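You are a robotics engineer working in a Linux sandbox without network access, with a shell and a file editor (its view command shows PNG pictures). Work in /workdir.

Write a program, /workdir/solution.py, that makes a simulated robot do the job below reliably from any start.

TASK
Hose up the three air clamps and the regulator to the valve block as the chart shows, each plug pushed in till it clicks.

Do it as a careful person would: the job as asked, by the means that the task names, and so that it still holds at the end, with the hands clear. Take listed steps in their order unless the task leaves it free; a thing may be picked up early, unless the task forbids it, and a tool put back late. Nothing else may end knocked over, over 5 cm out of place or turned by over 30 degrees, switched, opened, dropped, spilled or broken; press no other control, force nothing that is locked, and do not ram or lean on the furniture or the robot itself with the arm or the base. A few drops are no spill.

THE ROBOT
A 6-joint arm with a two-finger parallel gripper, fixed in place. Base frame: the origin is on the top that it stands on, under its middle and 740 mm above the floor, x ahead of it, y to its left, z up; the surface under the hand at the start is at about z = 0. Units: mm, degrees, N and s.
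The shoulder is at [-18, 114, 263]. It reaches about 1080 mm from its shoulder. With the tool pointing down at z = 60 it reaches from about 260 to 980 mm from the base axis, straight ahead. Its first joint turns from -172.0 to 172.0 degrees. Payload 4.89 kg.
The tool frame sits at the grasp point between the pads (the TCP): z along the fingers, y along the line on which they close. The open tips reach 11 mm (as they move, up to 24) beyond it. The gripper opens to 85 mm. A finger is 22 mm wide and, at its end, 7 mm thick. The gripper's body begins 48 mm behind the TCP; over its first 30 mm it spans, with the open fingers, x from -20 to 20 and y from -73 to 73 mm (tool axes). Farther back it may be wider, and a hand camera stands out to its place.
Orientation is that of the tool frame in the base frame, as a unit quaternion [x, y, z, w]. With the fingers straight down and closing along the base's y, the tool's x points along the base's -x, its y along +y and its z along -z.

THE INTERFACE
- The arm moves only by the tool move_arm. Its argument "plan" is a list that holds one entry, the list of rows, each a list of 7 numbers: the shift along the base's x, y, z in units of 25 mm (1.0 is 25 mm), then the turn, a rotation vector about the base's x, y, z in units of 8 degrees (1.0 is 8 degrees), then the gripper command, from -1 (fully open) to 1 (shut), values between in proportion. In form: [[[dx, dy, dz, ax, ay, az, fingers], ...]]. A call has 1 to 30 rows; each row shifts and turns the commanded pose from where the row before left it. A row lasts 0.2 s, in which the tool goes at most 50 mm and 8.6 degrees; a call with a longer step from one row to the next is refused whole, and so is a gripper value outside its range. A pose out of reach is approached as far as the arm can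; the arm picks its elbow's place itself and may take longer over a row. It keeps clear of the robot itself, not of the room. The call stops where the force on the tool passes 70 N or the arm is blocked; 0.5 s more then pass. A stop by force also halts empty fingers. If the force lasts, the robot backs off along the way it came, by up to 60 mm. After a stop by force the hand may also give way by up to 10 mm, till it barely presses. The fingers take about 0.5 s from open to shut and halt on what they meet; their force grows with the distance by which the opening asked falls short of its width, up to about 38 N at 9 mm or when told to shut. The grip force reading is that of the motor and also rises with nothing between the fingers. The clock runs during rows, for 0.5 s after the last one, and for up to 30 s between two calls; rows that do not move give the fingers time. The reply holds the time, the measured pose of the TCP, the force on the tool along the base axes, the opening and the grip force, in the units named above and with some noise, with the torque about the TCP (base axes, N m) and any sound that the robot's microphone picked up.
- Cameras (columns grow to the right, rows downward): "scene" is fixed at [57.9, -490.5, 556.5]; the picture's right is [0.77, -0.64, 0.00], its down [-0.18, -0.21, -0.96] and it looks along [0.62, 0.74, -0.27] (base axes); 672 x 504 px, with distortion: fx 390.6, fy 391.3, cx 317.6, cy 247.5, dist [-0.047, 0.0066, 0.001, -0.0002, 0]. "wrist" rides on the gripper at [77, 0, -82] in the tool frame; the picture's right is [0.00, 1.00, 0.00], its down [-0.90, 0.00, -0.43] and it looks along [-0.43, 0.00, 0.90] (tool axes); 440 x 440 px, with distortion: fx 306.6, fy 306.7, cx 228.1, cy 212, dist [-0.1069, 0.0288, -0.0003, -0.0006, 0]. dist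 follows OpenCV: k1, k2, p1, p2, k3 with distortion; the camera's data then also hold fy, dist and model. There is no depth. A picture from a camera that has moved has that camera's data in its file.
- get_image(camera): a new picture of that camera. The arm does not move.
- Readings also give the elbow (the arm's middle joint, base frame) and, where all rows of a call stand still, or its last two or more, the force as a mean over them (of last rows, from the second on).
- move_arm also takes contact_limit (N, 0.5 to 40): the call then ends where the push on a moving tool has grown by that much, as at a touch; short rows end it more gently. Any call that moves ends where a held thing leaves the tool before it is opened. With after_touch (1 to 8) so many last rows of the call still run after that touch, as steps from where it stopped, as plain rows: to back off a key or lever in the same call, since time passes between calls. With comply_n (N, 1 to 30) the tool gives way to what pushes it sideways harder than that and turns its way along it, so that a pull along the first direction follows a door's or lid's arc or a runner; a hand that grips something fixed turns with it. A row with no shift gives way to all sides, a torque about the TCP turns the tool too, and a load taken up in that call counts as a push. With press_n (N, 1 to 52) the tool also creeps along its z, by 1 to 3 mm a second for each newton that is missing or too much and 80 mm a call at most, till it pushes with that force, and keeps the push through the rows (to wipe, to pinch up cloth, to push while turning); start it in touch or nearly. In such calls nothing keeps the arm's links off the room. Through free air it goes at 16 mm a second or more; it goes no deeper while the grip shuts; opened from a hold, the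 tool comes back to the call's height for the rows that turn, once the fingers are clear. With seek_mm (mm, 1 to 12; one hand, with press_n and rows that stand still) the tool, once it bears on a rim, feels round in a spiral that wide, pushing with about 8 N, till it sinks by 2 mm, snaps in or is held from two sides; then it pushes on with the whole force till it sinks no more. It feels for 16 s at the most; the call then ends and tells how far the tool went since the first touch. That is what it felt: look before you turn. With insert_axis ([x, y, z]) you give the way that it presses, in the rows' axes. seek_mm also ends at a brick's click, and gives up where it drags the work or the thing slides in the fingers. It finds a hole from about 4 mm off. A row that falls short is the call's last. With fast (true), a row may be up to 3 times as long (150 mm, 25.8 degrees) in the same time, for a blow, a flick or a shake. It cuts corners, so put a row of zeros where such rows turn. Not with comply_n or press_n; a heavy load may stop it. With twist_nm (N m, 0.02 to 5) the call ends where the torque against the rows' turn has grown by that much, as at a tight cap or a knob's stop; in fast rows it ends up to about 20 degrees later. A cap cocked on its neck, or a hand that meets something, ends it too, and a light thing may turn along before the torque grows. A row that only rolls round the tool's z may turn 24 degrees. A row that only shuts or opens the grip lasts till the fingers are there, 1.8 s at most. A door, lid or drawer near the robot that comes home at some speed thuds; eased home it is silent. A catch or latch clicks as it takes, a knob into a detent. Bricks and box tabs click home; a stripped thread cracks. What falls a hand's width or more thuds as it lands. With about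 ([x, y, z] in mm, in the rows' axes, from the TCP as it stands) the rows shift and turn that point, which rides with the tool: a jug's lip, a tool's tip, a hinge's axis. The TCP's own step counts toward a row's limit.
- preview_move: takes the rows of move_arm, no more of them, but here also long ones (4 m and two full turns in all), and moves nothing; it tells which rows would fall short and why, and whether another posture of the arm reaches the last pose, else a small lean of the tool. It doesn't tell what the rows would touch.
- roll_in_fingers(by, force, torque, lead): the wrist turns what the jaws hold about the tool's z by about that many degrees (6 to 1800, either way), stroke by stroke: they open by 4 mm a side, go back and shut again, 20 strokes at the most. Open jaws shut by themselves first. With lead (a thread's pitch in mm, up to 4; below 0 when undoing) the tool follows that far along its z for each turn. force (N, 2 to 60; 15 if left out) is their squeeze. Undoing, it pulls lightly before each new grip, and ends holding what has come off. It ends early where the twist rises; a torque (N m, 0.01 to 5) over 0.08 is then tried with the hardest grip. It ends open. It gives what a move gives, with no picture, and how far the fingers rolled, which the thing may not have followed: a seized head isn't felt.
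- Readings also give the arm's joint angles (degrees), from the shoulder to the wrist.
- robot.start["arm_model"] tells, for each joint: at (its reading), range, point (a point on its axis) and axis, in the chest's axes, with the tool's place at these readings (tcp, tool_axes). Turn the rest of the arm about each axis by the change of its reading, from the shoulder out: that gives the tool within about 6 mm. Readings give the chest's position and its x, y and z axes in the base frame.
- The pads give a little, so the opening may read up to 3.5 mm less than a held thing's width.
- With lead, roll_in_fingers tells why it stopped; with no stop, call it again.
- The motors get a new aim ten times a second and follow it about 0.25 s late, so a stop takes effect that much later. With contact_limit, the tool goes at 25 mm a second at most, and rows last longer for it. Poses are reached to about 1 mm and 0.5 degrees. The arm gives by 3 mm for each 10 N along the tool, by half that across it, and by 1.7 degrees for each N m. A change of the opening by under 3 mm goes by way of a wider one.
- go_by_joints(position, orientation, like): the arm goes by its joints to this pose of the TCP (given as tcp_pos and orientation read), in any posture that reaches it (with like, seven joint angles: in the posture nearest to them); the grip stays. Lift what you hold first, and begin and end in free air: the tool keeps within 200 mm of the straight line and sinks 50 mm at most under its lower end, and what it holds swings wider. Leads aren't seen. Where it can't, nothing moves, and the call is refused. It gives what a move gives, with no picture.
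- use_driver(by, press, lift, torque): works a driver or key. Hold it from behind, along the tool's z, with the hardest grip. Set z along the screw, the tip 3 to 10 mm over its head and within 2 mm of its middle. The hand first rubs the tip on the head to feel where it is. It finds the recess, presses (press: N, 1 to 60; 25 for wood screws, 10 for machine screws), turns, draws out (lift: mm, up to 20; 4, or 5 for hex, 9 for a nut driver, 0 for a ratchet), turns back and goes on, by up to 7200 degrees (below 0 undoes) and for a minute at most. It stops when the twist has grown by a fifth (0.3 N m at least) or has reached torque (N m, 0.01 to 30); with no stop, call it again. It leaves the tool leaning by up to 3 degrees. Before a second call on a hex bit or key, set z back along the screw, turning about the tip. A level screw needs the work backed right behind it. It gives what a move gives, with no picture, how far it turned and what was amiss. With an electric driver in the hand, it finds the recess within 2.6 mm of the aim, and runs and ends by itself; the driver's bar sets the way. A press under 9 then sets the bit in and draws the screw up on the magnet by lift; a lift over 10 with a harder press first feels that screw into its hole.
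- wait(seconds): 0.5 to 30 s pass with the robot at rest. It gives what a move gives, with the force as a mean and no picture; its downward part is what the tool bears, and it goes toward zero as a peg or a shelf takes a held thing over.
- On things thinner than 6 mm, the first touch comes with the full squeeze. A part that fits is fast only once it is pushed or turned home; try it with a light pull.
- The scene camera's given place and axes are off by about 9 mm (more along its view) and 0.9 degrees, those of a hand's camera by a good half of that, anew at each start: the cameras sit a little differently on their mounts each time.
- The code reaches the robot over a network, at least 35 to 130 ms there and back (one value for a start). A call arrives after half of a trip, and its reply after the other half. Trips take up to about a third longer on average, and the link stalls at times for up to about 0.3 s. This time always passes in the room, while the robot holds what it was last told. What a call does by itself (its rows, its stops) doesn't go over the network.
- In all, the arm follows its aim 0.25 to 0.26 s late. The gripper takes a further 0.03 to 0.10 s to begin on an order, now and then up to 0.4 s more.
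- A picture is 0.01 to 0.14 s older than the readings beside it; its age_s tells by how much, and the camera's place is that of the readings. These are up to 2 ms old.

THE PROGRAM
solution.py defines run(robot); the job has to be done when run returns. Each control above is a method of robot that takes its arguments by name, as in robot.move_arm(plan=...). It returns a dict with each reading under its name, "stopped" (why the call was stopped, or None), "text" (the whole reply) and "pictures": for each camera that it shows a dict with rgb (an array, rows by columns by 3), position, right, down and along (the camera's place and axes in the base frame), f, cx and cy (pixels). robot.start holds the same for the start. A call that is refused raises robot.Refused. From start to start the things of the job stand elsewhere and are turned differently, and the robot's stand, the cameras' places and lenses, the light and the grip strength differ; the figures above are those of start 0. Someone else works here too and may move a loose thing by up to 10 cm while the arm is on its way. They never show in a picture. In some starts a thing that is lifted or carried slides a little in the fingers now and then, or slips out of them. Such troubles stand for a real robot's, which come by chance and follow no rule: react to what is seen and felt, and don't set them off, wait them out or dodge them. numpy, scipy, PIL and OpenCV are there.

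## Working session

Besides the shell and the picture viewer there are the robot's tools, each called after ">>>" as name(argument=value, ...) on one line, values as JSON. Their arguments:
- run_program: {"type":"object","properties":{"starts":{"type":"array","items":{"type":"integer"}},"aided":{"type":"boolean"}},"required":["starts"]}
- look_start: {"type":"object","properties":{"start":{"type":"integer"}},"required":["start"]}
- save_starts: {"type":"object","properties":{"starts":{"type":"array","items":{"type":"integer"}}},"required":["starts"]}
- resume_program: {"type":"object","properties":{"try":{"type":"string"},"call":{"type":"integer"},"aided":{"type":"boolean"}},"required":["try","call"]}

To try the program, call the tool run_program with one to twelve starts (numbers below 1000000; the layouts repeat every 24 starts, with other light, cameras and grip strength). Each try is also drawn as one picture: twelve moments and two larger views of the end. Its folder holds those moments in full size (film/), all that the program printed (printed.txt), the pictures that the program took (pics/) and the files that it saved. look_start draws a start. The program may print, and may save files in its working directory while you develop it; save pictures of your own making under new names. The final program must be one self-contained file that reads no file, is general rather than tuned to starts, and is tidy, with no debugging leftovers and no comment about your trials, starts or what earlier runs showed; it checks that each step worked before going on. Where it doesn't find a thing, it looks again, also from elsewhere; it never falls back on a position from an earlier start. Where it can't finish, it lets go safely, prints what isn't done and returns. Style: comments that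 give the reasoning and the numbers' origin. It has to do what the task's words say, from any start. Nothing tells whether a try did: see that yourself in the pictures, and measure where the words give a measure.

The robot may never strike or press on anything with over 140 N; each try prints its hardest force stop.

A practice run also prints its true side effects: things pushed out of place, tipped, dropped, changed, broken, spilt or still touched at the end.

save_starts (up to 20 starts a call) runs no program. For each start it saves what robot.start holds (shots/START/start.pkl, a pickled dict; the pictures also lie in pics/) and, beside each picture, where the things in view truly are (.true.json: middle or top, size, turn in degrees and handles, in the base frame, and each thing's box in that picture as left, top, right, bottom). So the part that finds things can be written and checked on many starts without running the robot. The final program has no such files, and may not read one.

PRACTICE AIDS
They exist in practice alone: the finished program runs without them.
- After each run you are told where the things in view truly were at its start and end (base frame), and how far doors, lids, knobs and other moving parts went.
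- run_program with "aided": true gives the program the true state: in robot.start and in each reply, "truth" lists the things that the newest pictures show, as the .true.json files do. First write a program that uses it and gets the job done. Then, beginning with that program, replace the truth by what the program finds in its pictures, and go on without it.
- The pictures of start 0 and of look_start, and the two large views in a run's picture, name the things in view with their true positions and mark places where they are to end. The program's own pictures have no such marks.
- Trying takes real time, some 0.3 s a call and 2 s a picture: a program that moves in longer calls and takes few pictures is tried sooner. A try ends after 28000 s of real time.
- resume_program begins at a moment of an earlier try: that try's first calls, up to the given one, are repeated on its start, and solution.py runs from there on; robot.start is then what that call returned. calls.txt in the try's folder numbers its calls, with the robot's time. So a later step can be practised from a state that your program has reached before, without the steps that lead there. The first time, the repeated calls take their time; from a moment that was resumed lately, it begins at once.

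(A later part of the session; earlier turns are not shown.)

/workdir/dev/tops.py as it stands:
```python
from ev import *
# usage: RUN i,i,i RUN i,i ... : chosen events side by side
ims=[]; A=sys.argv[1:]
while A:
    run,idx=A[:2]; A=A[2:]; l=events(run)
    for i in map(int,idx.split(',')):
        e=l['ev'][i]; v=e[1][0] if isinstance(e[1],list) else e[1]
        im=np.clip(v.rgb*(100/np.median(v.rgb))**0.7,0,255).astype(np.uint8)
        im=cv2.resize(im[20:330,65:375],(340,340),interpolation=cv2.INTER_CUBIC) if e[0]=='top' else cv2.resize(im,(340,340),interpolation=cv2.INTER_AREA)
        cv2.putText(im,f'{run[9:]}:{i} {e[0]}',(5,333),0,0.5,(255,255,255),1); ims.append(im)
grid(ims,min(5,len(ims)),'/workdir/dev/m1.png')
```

>>> run_program(starts=[180,176,185,170,182,168,171,172,179,187,190,191])

```text
start 180: the program ran to its end; ended at 2546 s after 1381 calls; force stops 3, the hardest at 92 N; side effects: none; picture: runs/027_start180/film.png
truly, at the start (base frame, mm): red air hose middle [370.0, 103.0, 4.0]; red hose plug middle [243.0, 131.0, 8.0], turned 67.0 degrees; red hose plug middle [262.0, 174.0, 8.0], turned 67.0 degrees; blue air hose middle [382.0, 285.0, 6.0]; blue hose plug middle [264.0, 241.0, 9.0], turned -64.0 degrees; blue hose plug middle [259.0, 280.0, 8.0], turned -94.0 degrees; yellow air hose middle [366.0, 350.0, 6.0]; yellow hose plug middle [239.0, 342.0, 8.0], turned 83.0 degrees; yellow hose plug middle [240.0, 384.0, 8.0], turned 84.0 degrees; blue air hose middle [337.0, 444.0, 4.0]; blue hose plug middle [216.0, 489.0, 8.0], turned 59.0 degrees; blue hose plug middle [241.0, 529.0, 8.0], turned 59.0 degrees; yellow air hose middle [360.0, 690.0, 13.0]; yellow hose plug middle [277.0, 596.0, 9.0],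 turned -35.0 degrees; yellow hose plug middle [253.0, 624.0, 9.0], turned -62.0 degrees; blue air hose middle [351.0, 629.0, 8.0]
truly, at the end (base frame, mm): red air hose middle [289.0, 299.0, 41.0]; red hose plug middle [169.0, 205.0, 50.0], turned 90.0 degrees; red hose plug middle [169.0, 392.0, 50.0], turned 90.0 degrees; blue air hose middle [285.0, 392.0, 41.0]; blue hose plug middle [169.0, 500.0, 50.0], turned -91.0 degrees; blue hose plug middle [169.0, 287.0, 50.0], turned -89.0 degrees; yellow air hose middle [285.0, 429.0, 38.0]; yellow hose plug middle [169.0, 323.0, 50.0], turned 91.0 degrees; yellow hose plug middle [169.0, 536.0, 50.0], turned 89.0 degrees; blue air hose middle [279.0, 549.0, 38.0]; blue hose plug middle [169.0, 428.0, 50.0], turned 90.0 degrees; yellow air hose middle [274.0, 578.0, 32.0]; yellow hose plug middle [169.0, 464.0, 50.0], turned -90.0 degrees; blue air hose middle [285.0, 674.0, 31.0]; blue hose plug middle [169.0, 572.0, 50.0], turned 91.0 degrees; yellow air hose middle [285.0, 711.0, 36.0]
RESULT 14 2545.8 ['pop']

start 176: the program ran to its end; ended at 1268 s after 765 calls; force stops 0; side effects: none; picture: runs/027_start176/film.png
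truly, at the start (base frame, mm): red air hose middle [459.0, 193.0, 4.0]; red hose plug middle [336.0, 153.0, 8.0], turned 98.0 degrees; red hose plug middle [330.0, 199.0, 8.0], turned 98.0 degrees; blue air hose middle [393.0, 350.0, 5.0]; blue hose plug middle [300.0, 260.0, 8.0], turned 123.0 degrees; blue hose plug middle [274.0, 300.0, 8.0], turned 122.0 degrees; yellow air hose middle [432.0, 345.0, 13.0]; yellow hose plug middle [307.0, 357.0, 8.0], turned -92.0 degrees; yellow hose plug middle [315.0, 391.0, 8.0], turned -114.0 degrees; blue air hose middle [393.0, 445.0, 6.0]; blue hose plug middle [270.0, 483.0, 8.0], turned 63.0 degrees; blue hose plug middle [289.0, 521.0, 8.0], turned 64.0 degrees; yellow air hose middle [461.0, 553.0, 4.0]; yellow hose plug middle [332.0, 566.0, 8.0], turned 74.0 degrees; yellow hose plug middle [345.0, 611.0, 8.0], turned 74.0 degrees; blue air hose middle [394.0, 690.0, 4.0]
truly, at the end (base frame, mm): red air hose middle [337.0, 303.0, 45.0]; red hose plug middle [218.0, 205.0, 50.0], turned 90.0 degrees; red hose plug middle [218.0, 392.0, 50.0], turned 90.0 degrees; blue air hose middle [322.0, 424.0, 37.0]; blue hose plug middle [218.0, 288.0, 50.0], turned 92.0 degrees; blue hose plug middle [218.0, 500.0, 50.0], turned 89.0 degrees; yellow air hose middle [299.0, 468.0, 45.0]; yellow hose plug middle [218.0, 536.0, 50.0], turned -89.0 degrees; yellow hose plug middle [218.0, 324.0, 50.0], turned -88.0 degrees; blue air hose middle [317.0, 544.0, 33.0]; blue hose plug middle [218.0, 428.0, 50.0], turned 90.0 degrees; blue hose plug middle [218.0, 676.0, 50.0], turned 88.0 degrees; yellow air hose middle [325.0, 588.0, 27.0]; yellow hose plug middle [218.0, 465.0, 50.0], turned 91.0 degrees; yellow hose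 plug middle [218.0, 713.0, 50.0], turned 89.0 degrees; blue air hose middle [333.0, 672.0, 32.0]
RESULT 14 1268.1 []

start 185: the program ran to its end; ended at 3412 s after 1791 calls; force stops 2, the hardest at 100 N; side effects: none; picture: runs/027_start185/film.png
truly, at the start (base frame, mm): red air hose middle [215.0, -255.0, 4.0]; red hose plug middle [186.0, -129.0, 8.0], turned 2.0 degrees; red hose plug middle [233.0, -128.0, 8.0], turned 2.0 degrees; blue air hose middle [366.0, -330.0, 4.0]; blue hose plug middle [325.0, -208.0, 8.0], turned 8.0 degrees; blue hose plug middle [372.0, -202.0, 8.0], turned 8.0 degrees; yellow air hose middle [449.0, -282.0, 4.0]; yellow hose plug middle [441.0, -153.0, 8.0], turned -7.0 degrees; yellow hose plug middle [487.0, -158.0, 8.0], turned -7.0 degrees; blue air hose middle [576.0, -244.0, 4.0]; blue hose plug middle [554.0, -117.0, 8.0], turned 0.0 degrees; blue hose plug middle [601.0, -117.0, 8.0], turned 0.0 degrees; yellow air hose middle [752.0, -259.0, 19.0]; yellow hose plug middle [667.0, -166.0, 9.0], turned -122.0 degrees; yellow hose plug middle [690.0, -151.0, 8.0], turned -150.0 degrees; blue air hose middle [814.0, -297.0, 19.0]
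truly, at the end (base frame, mm): red air hose middle [348.0, -188.0, 35.0]; red hose plug middle [255.0, -69.0, 50.0], turned 0.0 degrees; red hose plug middle [442.0, -69.0, 50.0], turned -1.0 degrees; blue air hose middle [445.0, -184.0, 34.0]; blue hose plug middle [337.0, -69.0, 50.0], turned 1.0 degrees; blue hose plug middle [550.0, -69.0, 50.0], turned -1.0 degrees; yellow air hose middle [735.0, -177.0, 51.0]; yellow hose plug middle [657.0, -70.0, 50.0], turned -2.0 degrees; yellow hose plug middle [862.0, -69.0, 50.0], turned -2.0 degrees; blue air hose middle [576.0, -158.0, 40.0]; blue hose plug middle [478.0, -69.0, 50.0], turned 0.0 degrees; blue hose plug middle [727.0, -69.0, 50.0], turned -2.0 degrees; yellow air hose middle [625.0, -170.0, 40.0]; yellow hose plug middle [514.0, -69.0, 50.0], turned 0.0 degrees; yellow hose plug middle [762.0, -69.0, 50.0], turned -2.0 degrees; blue air hose middle [721.0, -186.0, 43.0]
RESULT 13 3412.2 ['thud']

start 170: the program ran to its end; ended at 1166 s after 687 calls; force stops 0; side effects: none; picture: runs/027_start170/film.png
truly, at the start (base frame, mm): red air hose middle [234.0, -376.0, 10.0]; red hose plug middle [266.0, -254.0, 8.0], turned 168.0 degrees; red hose plug middle [316.0, -282.0, 8.0], turned 136.0 degrees; blue air hose middle [306.0, -338.0, 4.0]; blue hose plug middle [324.0, -210.0, 8.0], turned -20.0 degrees; blue hose plug middle [370.0, -225.0, 8.0], turned -18.0 degrees; yellow air hose middle [492.0, -368.0, 4.0]; yellow hose plug middle [446.0, -247.0, 8.0], turned 10.0 degrees; yellow hose plug middle [493.0, -239.0, 8.0], turned 10.0 degrees; blue air hose middle [579.0, -324.0, 4.0]; blue hose plug middle [548.0, -200.0, 8.0], turned 4.0 degrees; blue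 hose plug middle [595.0, -196.0, 8.0], turned 3.0 degrees; yellow air hose middle [654.0, -357.0, 4.0]; yellow hose plug middle [636.0, -228.0, 8.0], turned -3.0 degrees; yellow hose plug middle [684.0, -233.0, 8.0], turned -2.0 degrees; blue air hose middle [838.0, -344.0, 4.0]
truly, at the end (base frame, mm): red air hose middle [349.0, -238.0, 44.0]; red hose plug middle [442.0, -119.0, 50.0], turned 180.0 degrees; red hose plug middle [255.0, -119.0, 50.0], turned -180.0 degrees; blue air hose middle [445.0, -235.0, 37.0]; blue hose plug middle [338.0, -119.0, 50.0], turned 2.0 degrees; blue hose plug middle [550.0, -119.0, 50.0], turned -1.0 degrees; yellow air hose middle [479.0, -234.0, 35.0]; yellow hose plug middle [373.0, -119.0, 50.0], turned 1.0 degrees; yellow hose plug middle [586.0, -119.0, 50.0], turned -1.0 degrees; blue air hose middle [602.0, -228.0, 31.0]; blue hose plug middle [478.0, -119.0, 50.0], turned 1.0 degrees; blue hose plug middle [727.0, -119.0, 50.0], turned -1.0 degrees; yellow air hose middle [636.0, -228.0, 32.0]; yellow hose plug middle [514.0, -119.0, 50.0], turned 1.0 degrees; yellow hose plug middle [763.0, -119.0, 50.0], turned -1.0 degrees; blue air hose middle [723.0, -235.0, 34.0]
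RESULT 14 1166.1 []

start 182: the program ran to its end; ended at 1096 s after 615 calls; force stops 0; side effects: none; picture: runs/027_start182/film.png
truly, at the start (base frame, mm): red air hose middle [450.0, 163.0, 4.0]; red hose plug middle [326.0, 199.0, 8.0], turned 64.0 degrees; red hose plug middle [342.0, 232.0, 8.0], turned 68.0 degrees; blue air hose middle [390.0, 285.0, 4.0]; blue hose plug middle [269.0, 322.0, 8.0], turned 62.0 degrees; blue hose plug middle [285.0, 364.0, 8.0], turned 62.0 degrees; yellow air hose middle [469.0, 482.0, 4.0]; yellow hose plug middle [346.0, 443.0, 8.0], turned 97.0 degrees; yellow hose plug middle [341.0, 489.0, 8.0], turned 97.0 degrees; blue air hose middle [412.0, 598.0, 4.0]; blue hose plug middle [292.0, 548.0, 8.0], turned 102.0 degrees; blue hose plug middle [283.0, 594.0, 8.0], turned 102.0 degrees; yellow air hose middle [408.0, 692.0, 11.0]; yellow hose plug middle [291.0, 649.0, 9.0], turned -64.0 degrees; yellow hose plug middle [284.0, 675.0, 8.0], turned -89.0 degrees; blue air hose middle [409.0, 720.0, 5.0]
truly, at the end (base frame, mm): red air hose middle [338.0, 349.0, 38.0]; red hose plug middle [219.0, 255.0, 50.0], turned 90.0 degrees; red hose plug middle [219.0, 442.0, 50.0], turned 90.0 degrees; blue air hose middle [335.0, 445.0, 39.0]; blue hose plug middle [219.0, 337.0, 50.0], turned 91.0 degrees; blue hose plug middle [219.0, 550.0, 50.0], turned 90.0 degrees; yellow air hose middle [332.0, 485.0, 33.0]; yellow hose plug middle [219.0, 373.0, 50.0], turned 91.0 degrees; yellow hose plug middle [220.0, 586.0, 50.0], turned 89.0 degrees; blue air hose middle [329.0, 602.0, 33.0]; blue hose plug middle [219.0, 478.0, 50.0], turned 91.0 degrees; yellow air hose middle [328.0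, 637.0, 33.0]; yellow hose plug middle [219.0, 514.0, 50.0], turned -89.0 degrees; blue air hose middle [278.0, 694.0, 55.0]; blue hose plug middle [219.0, 622.0, 50.0], turned 90.0 degrees; yellow air hose middle [336.0, 761.0, 42.0]
RESULT 14 1095.8 []

start 168: the program ran to its end; ended at 1386 s after 810 calls; force stops 0; side effects: none; picture: runs/027_start168/film.png
truly, at the start (base frame, mm): red air hose middle [437.0, 128.0, 4.0]; red hose plug middle [318.0, 179.0, 8.0], turned 56.0 degrees; red hose plug middle [344.0, 218.0, 8.0], turned 56.0 degrees; blue air hose middle [408.0, 267.0, 4.0]; blue hose plug middle [279.0, 277.0, 8.0], turned 75.0 degrees; blue hose plug middle [292.0, 323.0, 8.0], turned 75.0 degrees; yellow air hose middle [425.0, 596.0, 17.0]; yellow hose plug middle [382.0, 477.0, 10.0], turned -16.0 degrees; yellow hose plug middle [357.0, 493.0, 10.0], turned -39.0 degrees; blue air hose middle [402.0, 470.0, 4.0]; blue hose plug middle [286.0, 528.0, 8.0], turned 54.0 degrees; blue hose plug middle [314.0, 563.0, 8.0], turned 54.0 degrees; yellow air hose middle [404.0, 667.0, 4.0]; yellow hose plug middle [286.0, 619.0, 8.0], turned 101.0 degrees; yellow hose plug middle [274.0, 664.0, 8.0], turned 101.0 degrees; blue air hose middle [468.0, 678.0, 10.0]
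truly, at the end (base frame, mm): red air hose middle [339.0, 350.0, 44.0]; red hose plug middle [219.0, 255.0, 50.0], turned 91.0 degrees; red hose plug middle [219.0, 442.0, 50.0], turned 90.0 degrees; blue air hose middle [335.0, 445.0, 43.0]; blue hose plug middle [219.0, 337.0, 50.0], turned 91.0 degrees; blue hose plug middle [219.0, 550.0, 50.0], turned 90.0 degrees; yellow air hose middle [329.0, 502.0, 42.0]; yellow hose plug middle [219.0, 585.0, 50.0], turned -91.0 degrees; yellow hose plug middle [219.0, 374.0, 50.0], turned -88.0 degrees; blue air hose middle [321.0, 603.0, 37.0]; blue hose plug middle [219.0, 726.0, 50.0], turned -92.0 degrees; blue hose plug middle [220.0, 478.0, 50.0], turned -89.0 degrees; yellow air hose middle [323.0, 646.0, 36.0]; yellow hose plug middle [220.0, 514.0, 50.0], turned 91.0 degrees; yellow hose plug middle [219.0, 763.0, 50.0], turned 90.0 degrees; blue air hose middle [336.0, 725.0, 43.0]
RESULT 14 1385.5 []

start 171: the program ran to its end; ended at 1259 s after 712 calls; force stops 0; side effects: none; picture: runs/027_start171/film.png
truly, at the start (base frame, mm): red air hose middle [385.0, 217.0, 4.0]; red hose plug middle [258.0, 191.0, 8.0], turned 91.0 degrees; red hose plug middle [258.0, 238.0, 8.0], turned 91.0 degrees; blue air hose middle [393.0, 390.0, 20.0]; blue hose plug middle [289.0, 316.0, 9.0], turned 107.0 degrees; blue hose plug middle [275.0, 344.0, 8.0], turned 116.0 degrees; yellow air hose middle [400.0, 426.0, 12.0]; yellow hose plug middle [275.0, 434.0, 9.0], turned -87.0 degrees; yellow hose plug middle [279.0, 457.0, 10.0], turned -111.0 degrees; blue air hose middle [388.0, 542.0, 4.0]; blue hose plug middle [267.0, 499.0, 8.0], turned 99.0 degrees; blue hose plug middle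 [259.0, 545.0, 8.0], turned 99.0 degrees; yellow air hose middle [453.0, 672.0, 8.0]; yellow hose plug middle [333.0, 623.0, 8.0], turned 103.0 degrees; yellow hose plug middle [328.0, 656.0, 8.0], turned 108.0 degrees; blue air hose middle [436.0, 683.0, 7.0]
truly, at the end (base frame, mm): red air hose middle [339.0, 349.0, 42.0]; red hose plug middle [219.0, 255.0, 50.0], turned 90.0 degrees; red hose plug middle [219.0, 442.0, 50.0], turned 90.0 degrees; blue air hose middle [335.0, 443.0, 41.0]; blue hose plug middle [219.0, 550.0, 50.0], turned -91.0 degrees; blue hose plug middle [219.0, 337.0, 50.0], turned -89.0 degrees; yellow air hose middle [335.0, 479.0, 39.0]; yellow hose plug middle [219.0, 586.0, 50.0], turned -90.0 degrees; yellow hose plug middle [219.0, 373.0, 50.0], turned -89.0 degrees; blue air hose middle [330.0, 602.0, 37.0]; blue hose plug middle [219.0, 478.0, 50.0], turned 91.0 degrees; blue hose plug middle [220.0, 726.0, 50.0], turned 89.0 degrees; yellow air hose middle [328.0, 639.0, 35.0]; yellow hose plug middle [219.0, 514.0, 50.0], turned 91.0 degrees; yellow hose plug middle [219.0, 763.0, 50.0], turned 89.0 degrees; blue air hose middle [336.0, 724.0, 42.0]
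RESULT 14 1258.8 []

start 172: the program ran to its end; ended at 1175 s after 668 calls; force stops 0; side effects: none; picture: runs/027_start172/film.png
truly, at the start (base frame, mm): red air hose middle [524.0, 272.0, 6.0]; red hose plug middle [419.0, 179.0, 8.0], turned 120.0 degrees; red hose plug middle [389.0, 309.0, 8.0], turned 87.0 degrees; blue air hose middle [411.0, 306.0, 4.0]; blue hose plug middle [280.0, 292.0, 8.0], turned 86.0 degrees; blue hose plug middle [289.0, 341.0, 8.0], turned 88.0 degrees; yellow air hose middle [387.0, 435.0, 4.0]; yellow hose plug middle [258.0, 442.0, 8.0], turned 76.0 degrees; yellow hose plug middle [270.0, 487.0, 8.0], turned 76.0 degrees; blue air hose middle [408.0, 642.0, 6.0]; blue hose plug middle [313.0, 555.0, 8.0], turned 123.0 degrees; blue hose plug middle [293.0, 586.0, 8.0], turned 125.0 degrees; yellow air hose middle [420.0, 689.0, 6.0]; yellow hose plug middle [293.0, 668.0, 8.0], turned 90.0 degrees; yellow hose plug middle [294.0, 708.0, 8.0], turned 92.0 degrees; blue air hose middle [393.0, 803.0, 4.0]
truly, at the end (base frame, mm): red air hose middle [338.0, 349.0, 36.0]; red hose plug middle [219.0, 255.0, 50.0], turned 90.0 degrees; red hose plug middle [219.0, 442.0, 50.0], turned 90.0 degrees; blue air hose middle [334.0, 445.0, 36.0]; blue hose plug middle [219.0, 337.0, 50.0], turned 91.0 degrees; blue hose plug middle [220.0, 550.0, 50.0], turned 89.0 degrees; yellow air hose middle [321.0, 476.0, 47.0]; yellow hose plug middle [220.0, 373.0, 50.0], turned 90.0 degrees; yellow hose plug middle [219.0, 586.0, 50.0], turned 89.0 degrees; blue air hose middle [289.0, 589.0, 38.0]; blue hose plug middle [219.0, 478.0, 50.0], turned 91.0 degrees; blue hose plug middle [220.0,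 726.0, 50.0], turned 88.0 degrees; yellow air hose middle [326.0, 636.0, 26.0]; yellow hose plug middle [219.0, 514.0, 50.0], turned 89.0 degrees; yellow hose plug middle [220.0, 762.0, 50.0], turned 89.0 degrees; blue air hose middle [336.0, 724.0, 34.0]
RESULT 14 1174.5 []

start 179: the program ran to its end; ended at 1426 s after 815 calls; force stops 0; side effects: none; picture: runs/027_start179/film.png
truly, at the start (base frame, mm): red air hose middle [281.0, -301.0, 9.0]; red hose plug middle [169.0, -236.0, 8.0], turned 50.0 degrees; red hose plug middle [192.0, -211.0, 8.0], turned 54.0 degrees; blue air hose middle [307.0, -291.0, 6.0]; blue hose plug middle [264.0, -175.0, 9.0], turned -153.0 degrees; blue hose plug middle [292.0, -165.0, 8.0], turned -178.0 degrees; yellow air hose middle [442.0, -292.0, 4.0]; yellow hose plug middle [411.0, -167.0, 8.0], turned 4.0 degrees; yellow hose plug middle [458.0, -164.0, 8.0], turned 3.0 degrees; blue air hose middle [529.0, -277.0, 4.0]; blue hose plug middle [546.0, -148.0, 8.0], turned -18.0 degrees; blue hose plug middle [590.0, -164.0, 8.0], turned -18.0 degrees; yellow air hose middle [646.0, -268.0, 4.0]; yellow hose plug middle [645.0, -139.0, 8.0], turned -10.0 degrees; yellow hose plug middle [692.0, -147.0, 8.0], turned -10.0 degrees; blue air hose middle [826.0, -269.0, 14.0]
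truly, at the end (base frame, mm): red air hose middle [361.0, -188.0, 42.0]; red hose plug middle [255.0, -69.0, 50.0], turned 1.0 degrees; red hose plug middle [442.0, -69.0, 50.0], turned 0.0 degrees; blue air hose middle [448.0, -166.0, 40.0]; blue hose plug middle [550.0, -69.0, 50.0], turned 179.0 degrees; blue hose plug middle [337.0, -69.0, 50.0], turned -179.0 degrees; yellow air hose middle [480.0, -183.0, 31.0]; yellow hose plug middle [373.0, -69.0, 50.0], turned 0.0 degrees; yellow hose plug middle [586.0, -69.0, 50.0], turned -1.0 degrees; blue air hose middle [602.0, -177.0, 28.0]; blue hose plug middle [478.0, -69.0, 50.0], turned 1.0 degrees; blue hose plug middle [727.0, -69.0, 50.0], turned -1.0 degrees; yellow air hose middle [636.0, -177.0, 30.0]; yellow hose plug middle [514.0, -69.0, 50.0], turned 1.0 degrees; yellow hose plug middle [762.0, -69.0, 50.0], turned -2.0 degrees; blue air hose middle [711.0, -171.0, 35.0]
RESULT 14 1425.6 []

start 187: the program ran to its end; ended at 907 s after 550 calls; force stops 0; side effects: none; picture: runs/027_start187/film.png
truly, at the start (base frame, mm): red air hose middle [204.0, -292.0, 4.0]; red hose plug middle [226.0, -164.0, 8.0], turned -20.0 degrees; red hose plug middle [270.0, -181.0, 8.0], turned -20.0 degrees; blue air hose middle [421.0, -353.0, 4.0]; blue hose plug middle [329.0, -262.0, 8.0], turned 35.0 degrees; blue hose plug middle [368.0, -236.0, 8.0], turned 35.0 degrees; yellow air hose middle [345.0, -278.0, 14.0]; yellow hose plug middle [382.0, -160.0, 8.0], turned -22.0 degrees; yellow hose plug middle [426.0, -177.0, 8.0], turned -22.0 degrees; blue air hose middle [554.0, -308.0, 4.0]; blue hose plug middle [498.0, -191.0, 8.0], turned 15.0 degrees; blue hose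 plug middle [544.0, -179.0, 8.0], turned 15.0 degrees; yellow air hose middle [689.0, -332.0, 4.0]; yellow hose plug middle [656.0, -207.0, 8.0], turned 4.0 degrees; yellow hose plug middle [703.0, -204.0, 8.0], turned 4.0 degrees; blue air hose middle [760.0, -332.0, 4.0]
truly, at the end (base frame, mm): red air hose middle [349.0, -238.0, 40.0]; red hose plug middle [255.0, -119.0, 50.0], turned 0.0 degrees; red hose plug middle [442.0, -119.0, 50.0], turned 0.0 degrees; blue air hose middle [444.0, -235.0, 38.0]; blue hose plug middle [337.0, -119.0, 50.0], turned 0.0 degrees; blue hose plug middle [550.0, -119.0, 50.0], turned -1.0 degrees; yellow air hose middle [472.0, -235.0, 38.0]; yellow hose plug middle [373.0, -119.0, 50.0], turned 1.0 degrees; yellow hose plug middle [586.0, -119.0, 50.0], turned 0.0 degrees; blue air hose middle [602.0, -228.0, 33.0]; blue hose plug middle [478.0, -119.0, 50.0], turned 1.0 degrees; blue hose plug middle [727.0, -119.0, 50.0], turned -1.0 degrees; yellow air hose middle [638.0, -228.0, 31.0]; yellow hose plug middle [514.0, -119.0, 50.0], turned 1.0 degrees; yellow hose plug middle [763.0, -119.0, 50.0], turned -1.0 degrees; blue air hose middle [724.0, -236.0, 36.0]
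RESULT 14 907.2 []

start 190: the program ran to its end; ended at 2022 s after 1161 calls; force stops 0; side effects: none; picture: runs/027_start190/film.png
truly, at the start (base frame, mm): red air hose middle [176.0, -308.0, 4.0]; red hose plug middle [200.0, -181.0, 8.0], turned -21.0 degrees; red hose plug middle [244.0, -199.0, 8.0], turned -21.0 degrees; blue air hose middle [328.0, -309.0, 4.0]; blue hose plug middle [311.0, -181.0, 8.0], turned -3.0 degrees; blue hose plug middle [358.0, -184.0, 8.0], turned -3.0 degrees; yellow air hose middle [466.0, -280.0, 4.0]; yellow hose plug middle [410.0, -164.0, 8.0], turned 15.0 degrees; yellow hose plug middle [456.0, -152.0, 8.0], turned 15.0 degrees; blue air hose middle [563.0, -259.0, 6.0]; blue hose plug middle [540.0, -130.0, 8.0], turned 0.0 degrees; blue hose plug middle [598.0, -135.0, 8.0], turned -5.0 degrees; yellow air hose middle [578.0, -291.0, 9.0]; yellow hose plug middle [643.0, -183.0, 9.0], turned -40.0 degrees; yellow hose plug middle [671.0, -202.0, 9.0], turned -38.0 degrees; blue air hose middle [833.0, -312.0, 9.0]
truly, at the end (base frame, mm): red air hose middle [349.0, -188.0, 40.0]; red hose plug middle [255.0, -69.0, 50.0], turned 1.0 degrees; red hose plug middle [442.0, -69.0, 50.0], turned 0.0 degrees; blue air hose middle [445.0, -185.0, 38.0]; blue hose plug middle [337.0, -69.0, 50.0], turned 1.0 degrees; blue hose plug middle [550.0, -69.0, 50.0], turned 0.0 degrees; yellow air hose middle [480.0, -184.0, 35.0]; yellow hose plug middle [373.0, -69.0, 50.0], turned 1.0 degrees; yellow hose plug middle [586.0, -69.0, 50.0], turned 0.0 degrees; blue air hose middle [606.0, -175.0, 28.0]; blue hose plug middle [478.0, -69.0, 50.0], turned 1.0 degrees; blue hose plug middle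 [727.0, -70.0, 50.0], turned 0.0 degrees; yellow air hose middle [624.0, -172.0, 27.0]; yellow hose plug middle [514.0, -69.0, 50.0], turned 0.0 degrees; yellow hose plug middle [763.0, -69.0, 50.0], turned 0.0 degrees; blue air hose middle [712.0, -175.0, 40.0]
RESULT 13 2021.7 ['thud', 'thud', 'thud']

start 191: the program ran to its end; ended at 1078 s after 611 calls; force stops 0; side effects: none; picture: runs/027_start191/film.png
truly, at the start (base frame, mm): red air hose middle [391.0, 253.0, 6.0]; red hose plug middle [294.0, 170.0, 8.0], turned 123.0 degrees; red hose plug middle [282.0, 188.0, 8.0], turned 128.0 degrees; blue air hose middle [339.0, 240.0, 10.0]; blue hose plug middle [219.0, 272.0, 9.0], turned -98.0 degrees; blue hose plug middle [226.0, 297.0, 8.0], turned -122.0 degrees; yellow air hose middle [304.0, 391.0, 4.0]; yellow hose plug middle [176.0, 374.0, 8.0], turned 87.0 degrees; yellow hose plug middle [178.0, 421.0, 8.0], turned 87.0 degrees; blue air hose middle [304.0, 525.0, 17.0]; blue hose plug middle [190.0, 467.0, 9.0], turned 98.0 degrees; blue hose plug middle [175.0, 521.0, 8.0], turned 100.0 degrees; yellow air hose middle [298.0, 631.0, 7.0]; yellow hose plug middle [187.0, 570.0, 8.0], turned 112.0 degrees; yellow hose plug middle [171.0, 614.0, 8.0], turned 112.0 degrees; blue air hose middle [383.0, 587.0, 6.0]
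truly, at the end (base frame, mm): red air hose middle [236.0, 318.0, 48.0]; red hose plug middle [119.0, 205.0, 50.0], turned 91.0 degrees; red hose plug middle [119.0, 392.0, 50.0], turned 90.0 degrees; blue air hose middle [221.0, 406.0, 45.0]; blue hose plug middle [119.0, 500.0, 50.0], turned -90.0 degrees; blue hose plug middle [119.0, 287.0, 50.0], turned -89.0 degrees; yellow air hose middle [232.0, 424.0, 44.0]; yellow hose plug middle [119.0, 323.0, 50.0], turned 91.0 degrees; yellow hose plug middle [119.0, 536.0, 50.0], turned 89.0 degrees; blue air hose middle [228.0, 550.0, 38.0]; blue hose plug middle [119.0, 428.0, 50.0], turned 92.0 degrees; blue hose plug middle [119.0, 677.0, 50.0], turned 90.0 degrees; yellow air hose middle [230.0, 585.0, 35.0]; yellow hose plug middle [119.0, 464.0, 50.0], turned 91.0 degrees; yellow hose plug middle [119.0, 713.0, 50.0], turned 89.0 degrees; blue air hose middle [234.0, 673.0, 34.0]
RESULT 14 1077.4 []
```

```bash
cd /workdir/dev; grep -h "STOP stopped" /workdir/runs/027_start18[05]/out.txt | grep -v "held thing" | cut -c1-330; python3 brief.py 027_start180 | cut -c1-250 | head -60
```

```text
STOP stopped in row 3: the force on the tool passed its limit at 79 N (the readings are from after the stop); the commanded pose is now the measured one True [314.2 578.2 175.9] [390. 618. 342.] [49.6, 27.6, 0.0, 96.4, 120.0, 78.7, 27.7]
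STOP stopped in row 3: the force on the tool passed its limit at 92 N (the readings are from after the stop); the commanded pose is now the measured one True [312.7 563.8 205.2] [375. 497. 351.] [45.3, 22.8, 0.0, 100.8, 120.3, 70.0, 27.4]
STOP stopped in row 3: the force on the tool passed its limit at 78 N (the readings are from after the stop); the commanded pose is now the measured one True [320.7 565.4 172.6] [390. 648. 347.] [49.1, 26.9, 0.0, 98.1, 121.3, 80.5, 24.6]
STOP stopped in row 4: the force on the tool passed its limit at 80 N (the readings are from after the stop); the commanded pose is now the measured one True [ 490.1 -213.1  174.7] [ 241. -289.  341.] [-45.8, 7.2, 0.0, 129.1, 143.2, 83.8, 123.6]
STOP stopped in row 3: the force on the tool passed its limit at 100 N (the readings are from after the stop); the commanded pose is now the measured one True [ 492.4 -215.7  189.7] [ 471. -289.  341.] [-47.6, 5.9, 0.0, 126.8, 137.4, 80.6, 112.0]
== 027_start180

#0 s320 hose [b(293,-78,-37), b(328,-101,-34)] 2; 
#1 s16 hose [y(-50,-82,-6), y(-9,-83,-6)] 2; #2 1A b(95,-59,-31); 
#5 s146 mate (b(147,-56,-33), 22, 6) 96; #6 ORANGE OPEN y(208,-119,52); #9 ORANGE CLOSE b(148,-57,-33); #12 1B y(210,-96,49); 
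#15 s235 hose [b(296,-71,-46), b(318,-91,-52)] 1 pick b(316,-91,-52) [body a-6 l45 o26 e[-3. -2.] x[-3. -6.] c6.5] h1.5 f2 w15.2 move lay [358. -91.] -34 0.5; 
#17 s152 hose [b(338,-43,-59), b(366,-90,-64)] 2 options None [tube a-94 l35.0 o26 e[ 5. -1.] x[0. 0.] c13.0] afresh [bend a-217 l0 y89 r0.0 o26 e[ 2. -3.] x[0. 0.] c7.9] 340 pick b(338,-43,-59) [bend a-217 l0 y89 r0.0 o26 e[ 2. -3.] x[0. 0.] c7.9] h
#19 s380 hose [b(340,-48,-61), b(355,-71,-53)] 1 options None [tube a-136 l35.0 o26 e[-3. -2.] x[0. 0.] c14.4] afresh [bend a-214 l25 y94 r0.0 o26 e[ 2. -3.] x[0. 0.] c10.2] 340 pick b(340,-48,-61) [bend a-214 l25 y94 r0.0 o26 e[ 2. -3.] x[0. 0.] c10
#21 s320 hose [b(342,-50,-64), b(359,-71,-57)] 1 options None [tube a-136 l35 y4 r0.0 o26 e[-3. -2.] x[0. 0.] c14.2] afresh [bend a-211 l0 y95 r0.0 o26 e[-3. -2.] x[0. 0.] c7.8] 340 pick b(342,-50,-64) [bend a-211 l0 y95 r0.0 o26 e[-3. -2.] x[0. 0.] 
#23 s160 hose [b(332,-45,-62), b(352,-74,-56)] 2 options None [tube a-95 l35 y2 r0.0 o26 e[-2. 3.] x[0. 0.] c13.3] afresh [bend a-214 l0 y93 r0.0 o26 e[ 2. -3.] x[0. 0.] c8.3] 340 pick b(332,-45,-62) [bend a-214 l0 y93 r0.0 o26 e[ 2. -3.] x[0. 0.] c8
#25 s480 hose [b(310,-22,-56|0.72), b(353,-80,-59)] 2 options [body a-11 l45 y20 r-6 o39 slant e[ -7. -24.] x[-23. -24.] c11.8] [tube a-56 l35.0 o26 c11.8] afresh [bend a-212 l0 y90 r0.0 o26 c9.6] 340 pick b(310,-22,-56|0.72) [bend a-212 l0 y90 r0.0 
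#27 s320 LOST 10 hose [b(350,-109,-16), b(442,-138,-26)] 1 afresh [bend a-211 l0 y-92 r0.0 o26 c4.4] 340 pick b(350,-109,-16) [bend a-211 l0 y-92 r0.0 o26 c4.4] h0.4 f1 w4.8 move laid [ 340. -326. 20.]; #28 3A b(293,-116,8); 
#31 s290 mate (b(162,-29,-14), 65, 25) (b(434,-142,-65), 27, 12) 95 pick b(430,-142,-67) [body a-8 l35 y-20 r0 o39 e[-4. -0.] c4.8] h-0.3 f1 w17.0 WHITE CLOSE r0 False| False home True; 
#35 s146 mate (b(162,-28,-14), 22, 13) 89 options [body a4 l-15 y-20 r-6 o39 e[ 4. -2.] x[ 4. -6.] c16.4] [tube a-49 l35.0 o26 z8 e[ 3. 12.] x[0. 0.] c14.6] pick b(162,-28,-14) [tube a-49 l35.0 o26 z8 e[ 3. 12.] x[0. 0.] c14.6] h6.8 f1 w5.3 move lay 
#37 s86 mate (b(60,-30,25,z19|0.83), 19, 11) 88 options [body a4 l-15 y0 r-12 o30 e[23. -5.] x[23. -9.] c16.6] [tube a-66 l10 y-8 r0.0 o26 z17 e[11. 3.] x[0. 0.] c16.2] pick b(60,-30,25,z19|0.83) [tube a-66 l10 y-8 r0.0 o26 z17 e[11. 3.] x[0. 0.] c16
#40 s206 mate (b(70,-26,25|0.78), 32, 12) 100 pick b(71,-29,28,z14) [body a-12 l45 o30 z7 e[18. -9.] x[34. -9.] c6.6] h27.2 f5 w0.2 MISS move stopped [ 83. -46. 31.] [ 2. -1. -2.]; 
#43 s146 mate (b(72,-26,24|0.82), 20, 11) 89 pick b(75,-28,26) [body a-6 l45 o30 slant e[ 16. -15.] x[ 24. -27.] c4.4] h0.9 f7 w14.7 ORANGE CLOSE r0 False| False home False; 
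#47 s86 mate (b(287,-65,-43), 21, 13) 89 pick b(284,-67,-44) [body a-6 l45 o30 e[-3. -3.] c1.2] h0.7 f1 w17.2 ORANGE CLOSE r0 False| False home False; 
#51 s206 mate (b(263,-49,-38), 35, 15) 100 pick b(262,-50,-37) [body a-6 l45 o30 c0.0] h0.5 f1 w17.2 ORANGE CLOSE r0 False| False home False; 
#55 s146 mate (b(245,-40,-25,z19), 22, 13) 90 pick b(246,-38,-28) [body a-6 l45 o30 c0.0] h0.9 f3 w17.4 ORANGE CLOSE r0 False| False home False; 
#59 s86 mate 69; 
#60 s206 mate (b(266,-50,-38|0.82), 34, 14) 100 pick b(264,-52,-36,z14) [body a-12 l45 o30 z7 c6.6] h6.4 f1 w17.7 move lay [ 242. -170.] -73 13.5; #62 3B y(395,-119,-11); #65 WHITE OPEN y(406,-133,-59); #68 2B y(-8,-83,-8); 
#71 s34 mate (y(-37,-70,38), 10, 10) 80 pick y(-35,-72,37) [body a-6 l45 o30 c0.0] h0.9 f0 w17.3 GREEN OPEN r0 False home True; 
#74 s-86 hose [b(-112,-102,-4), b(-151,-107,26)]X0 1 pick b(-112,-102,-4) [body a-6 l45 o30 c4.0] h0.1 f1 w17.5 move lay [-192. -142.] 18 1.7; 
#76 s-167 hose [b(-196,-142,25), b(-149,-113,22)] 1 pick b(-148,-113,22) [body a-6 l45 o30 c0.0] h0.4 f1 w17.1 2A r0 False| False home True; #80 GREEN CLOSE b(-81,-141,57); #83 P r(-220,-105,-22); #86 REGULATOR OUT r(-160,-90,52); 
#89 s360 reseat 5 2.0 True ['snap', 'snap'] 15; 
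#90 s360; 
#91 s150 reseat 4 4.0 True ['snap', 'snap'] 15; 
#92 s150; 
#93 s-80; 
#94 s146 mate (b(238,-178,-68,z19), 11, 11) 80 wedge 5.6 f1 wedge 0.3 f4 pick b(237,-178,-65,z21) [body! a-12 l45 o23 z13 c10.2] h1.4 f0 w15.0 move lay [ 238. -194.] -79 4.4; 
#96 s86 mate (b(249,-193,-70), 11, 11) 80 pick b(242,-192,-71,z21) [body a-11 l45 y10 r0 o35 z13 c5.3] h12.6 f1 w15.3 move lay [ 241. -193.] -78 4.3; 
#98 s206 mate (b(244,-193,-71), 11, 11) 80 pick b(242,-192,-70,z21) [body a-11 l45 y10 r0 o35 z13 c5.3] h13.9 f0 w15.0 move lay [ 244. -193.] -79 4.4; 
#100 s146 mate (b(240,-200,-75), 12, 12) 80 pick b(238,-200,-75,z14) [body a-6 l45 o30 z7 c4.0] h3.7 f1 w15.2 move lay [ 240. -192.] -78 5.1; 
#102 s86 mate (b(242,-198,-75), 13, 13) 80 pick b(238,-197,-74,z14) [body a-6 l45 o30 z7 c4.0] h4.7 f1 w14.8 move lay [ 242. -198.] -80 3.8; 
#104 s206 mate (b(240,-203,-75), 12, 12) 80 pick b(240,-202,-76,z14) [body a-6 l45 o29 z7 c4.3] h5.1 f1 w15.2 move lay [ 240. -195.] -79 4.1; 
#106 s146 mate (b(240,-202,-75), 12, 12) 80 pick b(238,-202,-75,z14) [body a-6 l45 o30 z7 c4.0] h6.4 f1 w15.3 move lay [ 240. -194.] -79 4.5; 
#108 s86 mate (b(239,-202,-75), 13, 13) 80 pick b(236,-201,-75,z14) [body a-6 l45 o30 z7 c4.0] h7.3 f0 w15.1 move lay [ 239. -194.] -78 4.9; 
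#110 s206 mate (b(237,-201,-74), 12, 12) 80 pick b(237,-200,-74,z14) [body a-6 l45 o30 z7 c4.0] h7.8 f0 w15.3 move lay [ 245. -193.] -79 5.0; 
#112 s360; 
#113 s150; 
#114 s-80; 
#115 s146 mate (b(239,-205,-81), 12, 12) 80 pick b(238,-204,-76,z14) [body a-6 l45 o30 z7 c4.0] h7.2 f1 w15.2 move lay [ 239. -197.] -79 4.4; #117 ORANGE CLOSE b(237,-208,-80); 
#120 s360; 
#121 s150; 
#122 s-80 All 7 hoses are connected as the chart shows, and every plug has clicked. RESULT 14 2545.8 ['pop'] ; 
```

```bash
cd /workdir/dev; sed -n '/^#17/,/^#27/p' /workdir/runs/027_start180/out.txt | grep -v "options\|hose" | cut -c1-150; grep -B7 -A1 "passed its limit" /workdir/runs/027_start185/out.txt | cut -c1-150; python3 tops.py 027_start180 15,17,19,21,23,25,27,35,47,55
```

```text
#17 c196 t312 survey 152
  crossed [b(-151,-106,28|0.95), b(-112,-102,-4|0.97)] 11.0 23.0
  afresh [bend a-217 l0 y89 r0.0 o26 e[ 2. -3.] x[0. 0.] c7.9] 340
  pick b(338,-43,-59|0.91) [bend a-217 l0 y89 r0.0 o26 e[ 2. -3.] x[0. 0.] c7.9] h4.6 f4 w7.2  move
  stopped [ 164. -186.   79.] [ 2.  3. -2.]
  laid [ 172. -184.   79.]
STOP stopped in row 3: the force on the tool passed its limit at 79 N (the readings are from after the stop); the commanded pose is now the measured o
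STOP stopped in row 3: the force on the tool passed its limit at 92 N (the readings are from after the stop); the commanded pose is now the measured o
#19 c221 t373 survey 380
  afresh [bend a-214 l25 y94 r0.0 o26 e[ 2. -3.] x[0. 0.] c10.2] 340
  pick b(340,-48,-61|0.92) [bend a-214 l25 y94 r0.0 o26 e[ 2. -3.] x[0. 0.] c10.2] h2.0 f4 w8.8  move
  stopped [ 165. -181.   68.] [ 3.  5. -2.]
  laid [ 172. -176.   69.]
  stopped [ 175. -183.   21.] [-1.  4.  1.]
#21 c248 t422 survey 320
  afresh [bend a-211 l0 y95 r0.0 o26 e[-3. -2.] x[0. 0.] c7.8] 340
  pick b(342,-50,-64|0.94) [bend a-211 l0 y95 r0.0 o26 e[-3. -2.] x[0. 0.] c7.8] h1.9 f4 w9.0  move
  stopped [ 166. -184.   78.] [ 2.  4. -1.]
  laid [ 169. -181.   77.]
  stopped [ 168. -181.   60.] [ 0.  3. -1.]
#23 c275 t476 survey 160
  crossed [b(-151,-106,28|0.94), b(-113,-103,-4|0.97)] 11.0 22.0
  afresh [bend a-214 l0 y93 r0.0 o26 e[ 2. -3.] x[0. 0.] c8.3] 340
  pick b(332,-45,-62|0.93) [bend a-214 l0 y93 r0.0 o26 e[ 2. -3.] x[0. 0.] c8.3] h5.5 f3 w8.9  move
  stopped [ 154. -184.   87.] [ 2.  3. -1.]
  laid [ 162. -180.   87.]
STOP None True [324.4 546.3 146.1] [330. 548. 154.] [51.2, 27.2, 0.0, 102.8, 129.1, 89.4, 20.1]
STOP stopped in row 3: the force on the tool passed its limit at 78 N (the readings are from after the stop); the commanded pose is now the measured o
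#25 c300 t527 survey 480
STOP None True [220.3 673.2 116.7] [216. 673. 110.] [53.9, 44.6, 0.0, 80.4, 103.5, 56.7, 88.1]
  afresh [bend a-212 l0 y90 r0.0 o26 e[0. 0.] c9.6] 340
  pick b(310,-22,-56|0.72) [bend a-212 l0 y90 r0.0 o26 e[0. 0.] c9.6] h6.8 f3 w5.4  move
  laid [ 341. -324.   19.]
#27 c328 t609 survey 320 LOST 10
  stopped [ -19. -120.   24.] [ 4.  1. -0.]
#90 c951 t1832 survey 351
  hose [y(359,-192,-104|0.94), y(66,-137,56|0.78)] 1
  afresh [bend a-269 l0 y10 r0.0 o32 e[0. 0.] c9.1] 10
  pick y(359,-192,-104|0.94) [bend a-269 l0 y10 r0.0 o32 e[0. 0.] c9.1] h0.1 f0 w7.9  move
  stopped [  81. -153.   86.] [-2.  3. -3.]
  laid [  74. -150.   87.]
STOP stopped in row 4: the force on the tool passed its limit at 80 N (the readings are from after the stop); the commanded pose is now the measured o
STOP stopped in row 3: the force on the tool passed its limit at 100 N (the readings are from after the stop); the commanded pose is now the measured 
#91 c968 t1878 survey -86
```

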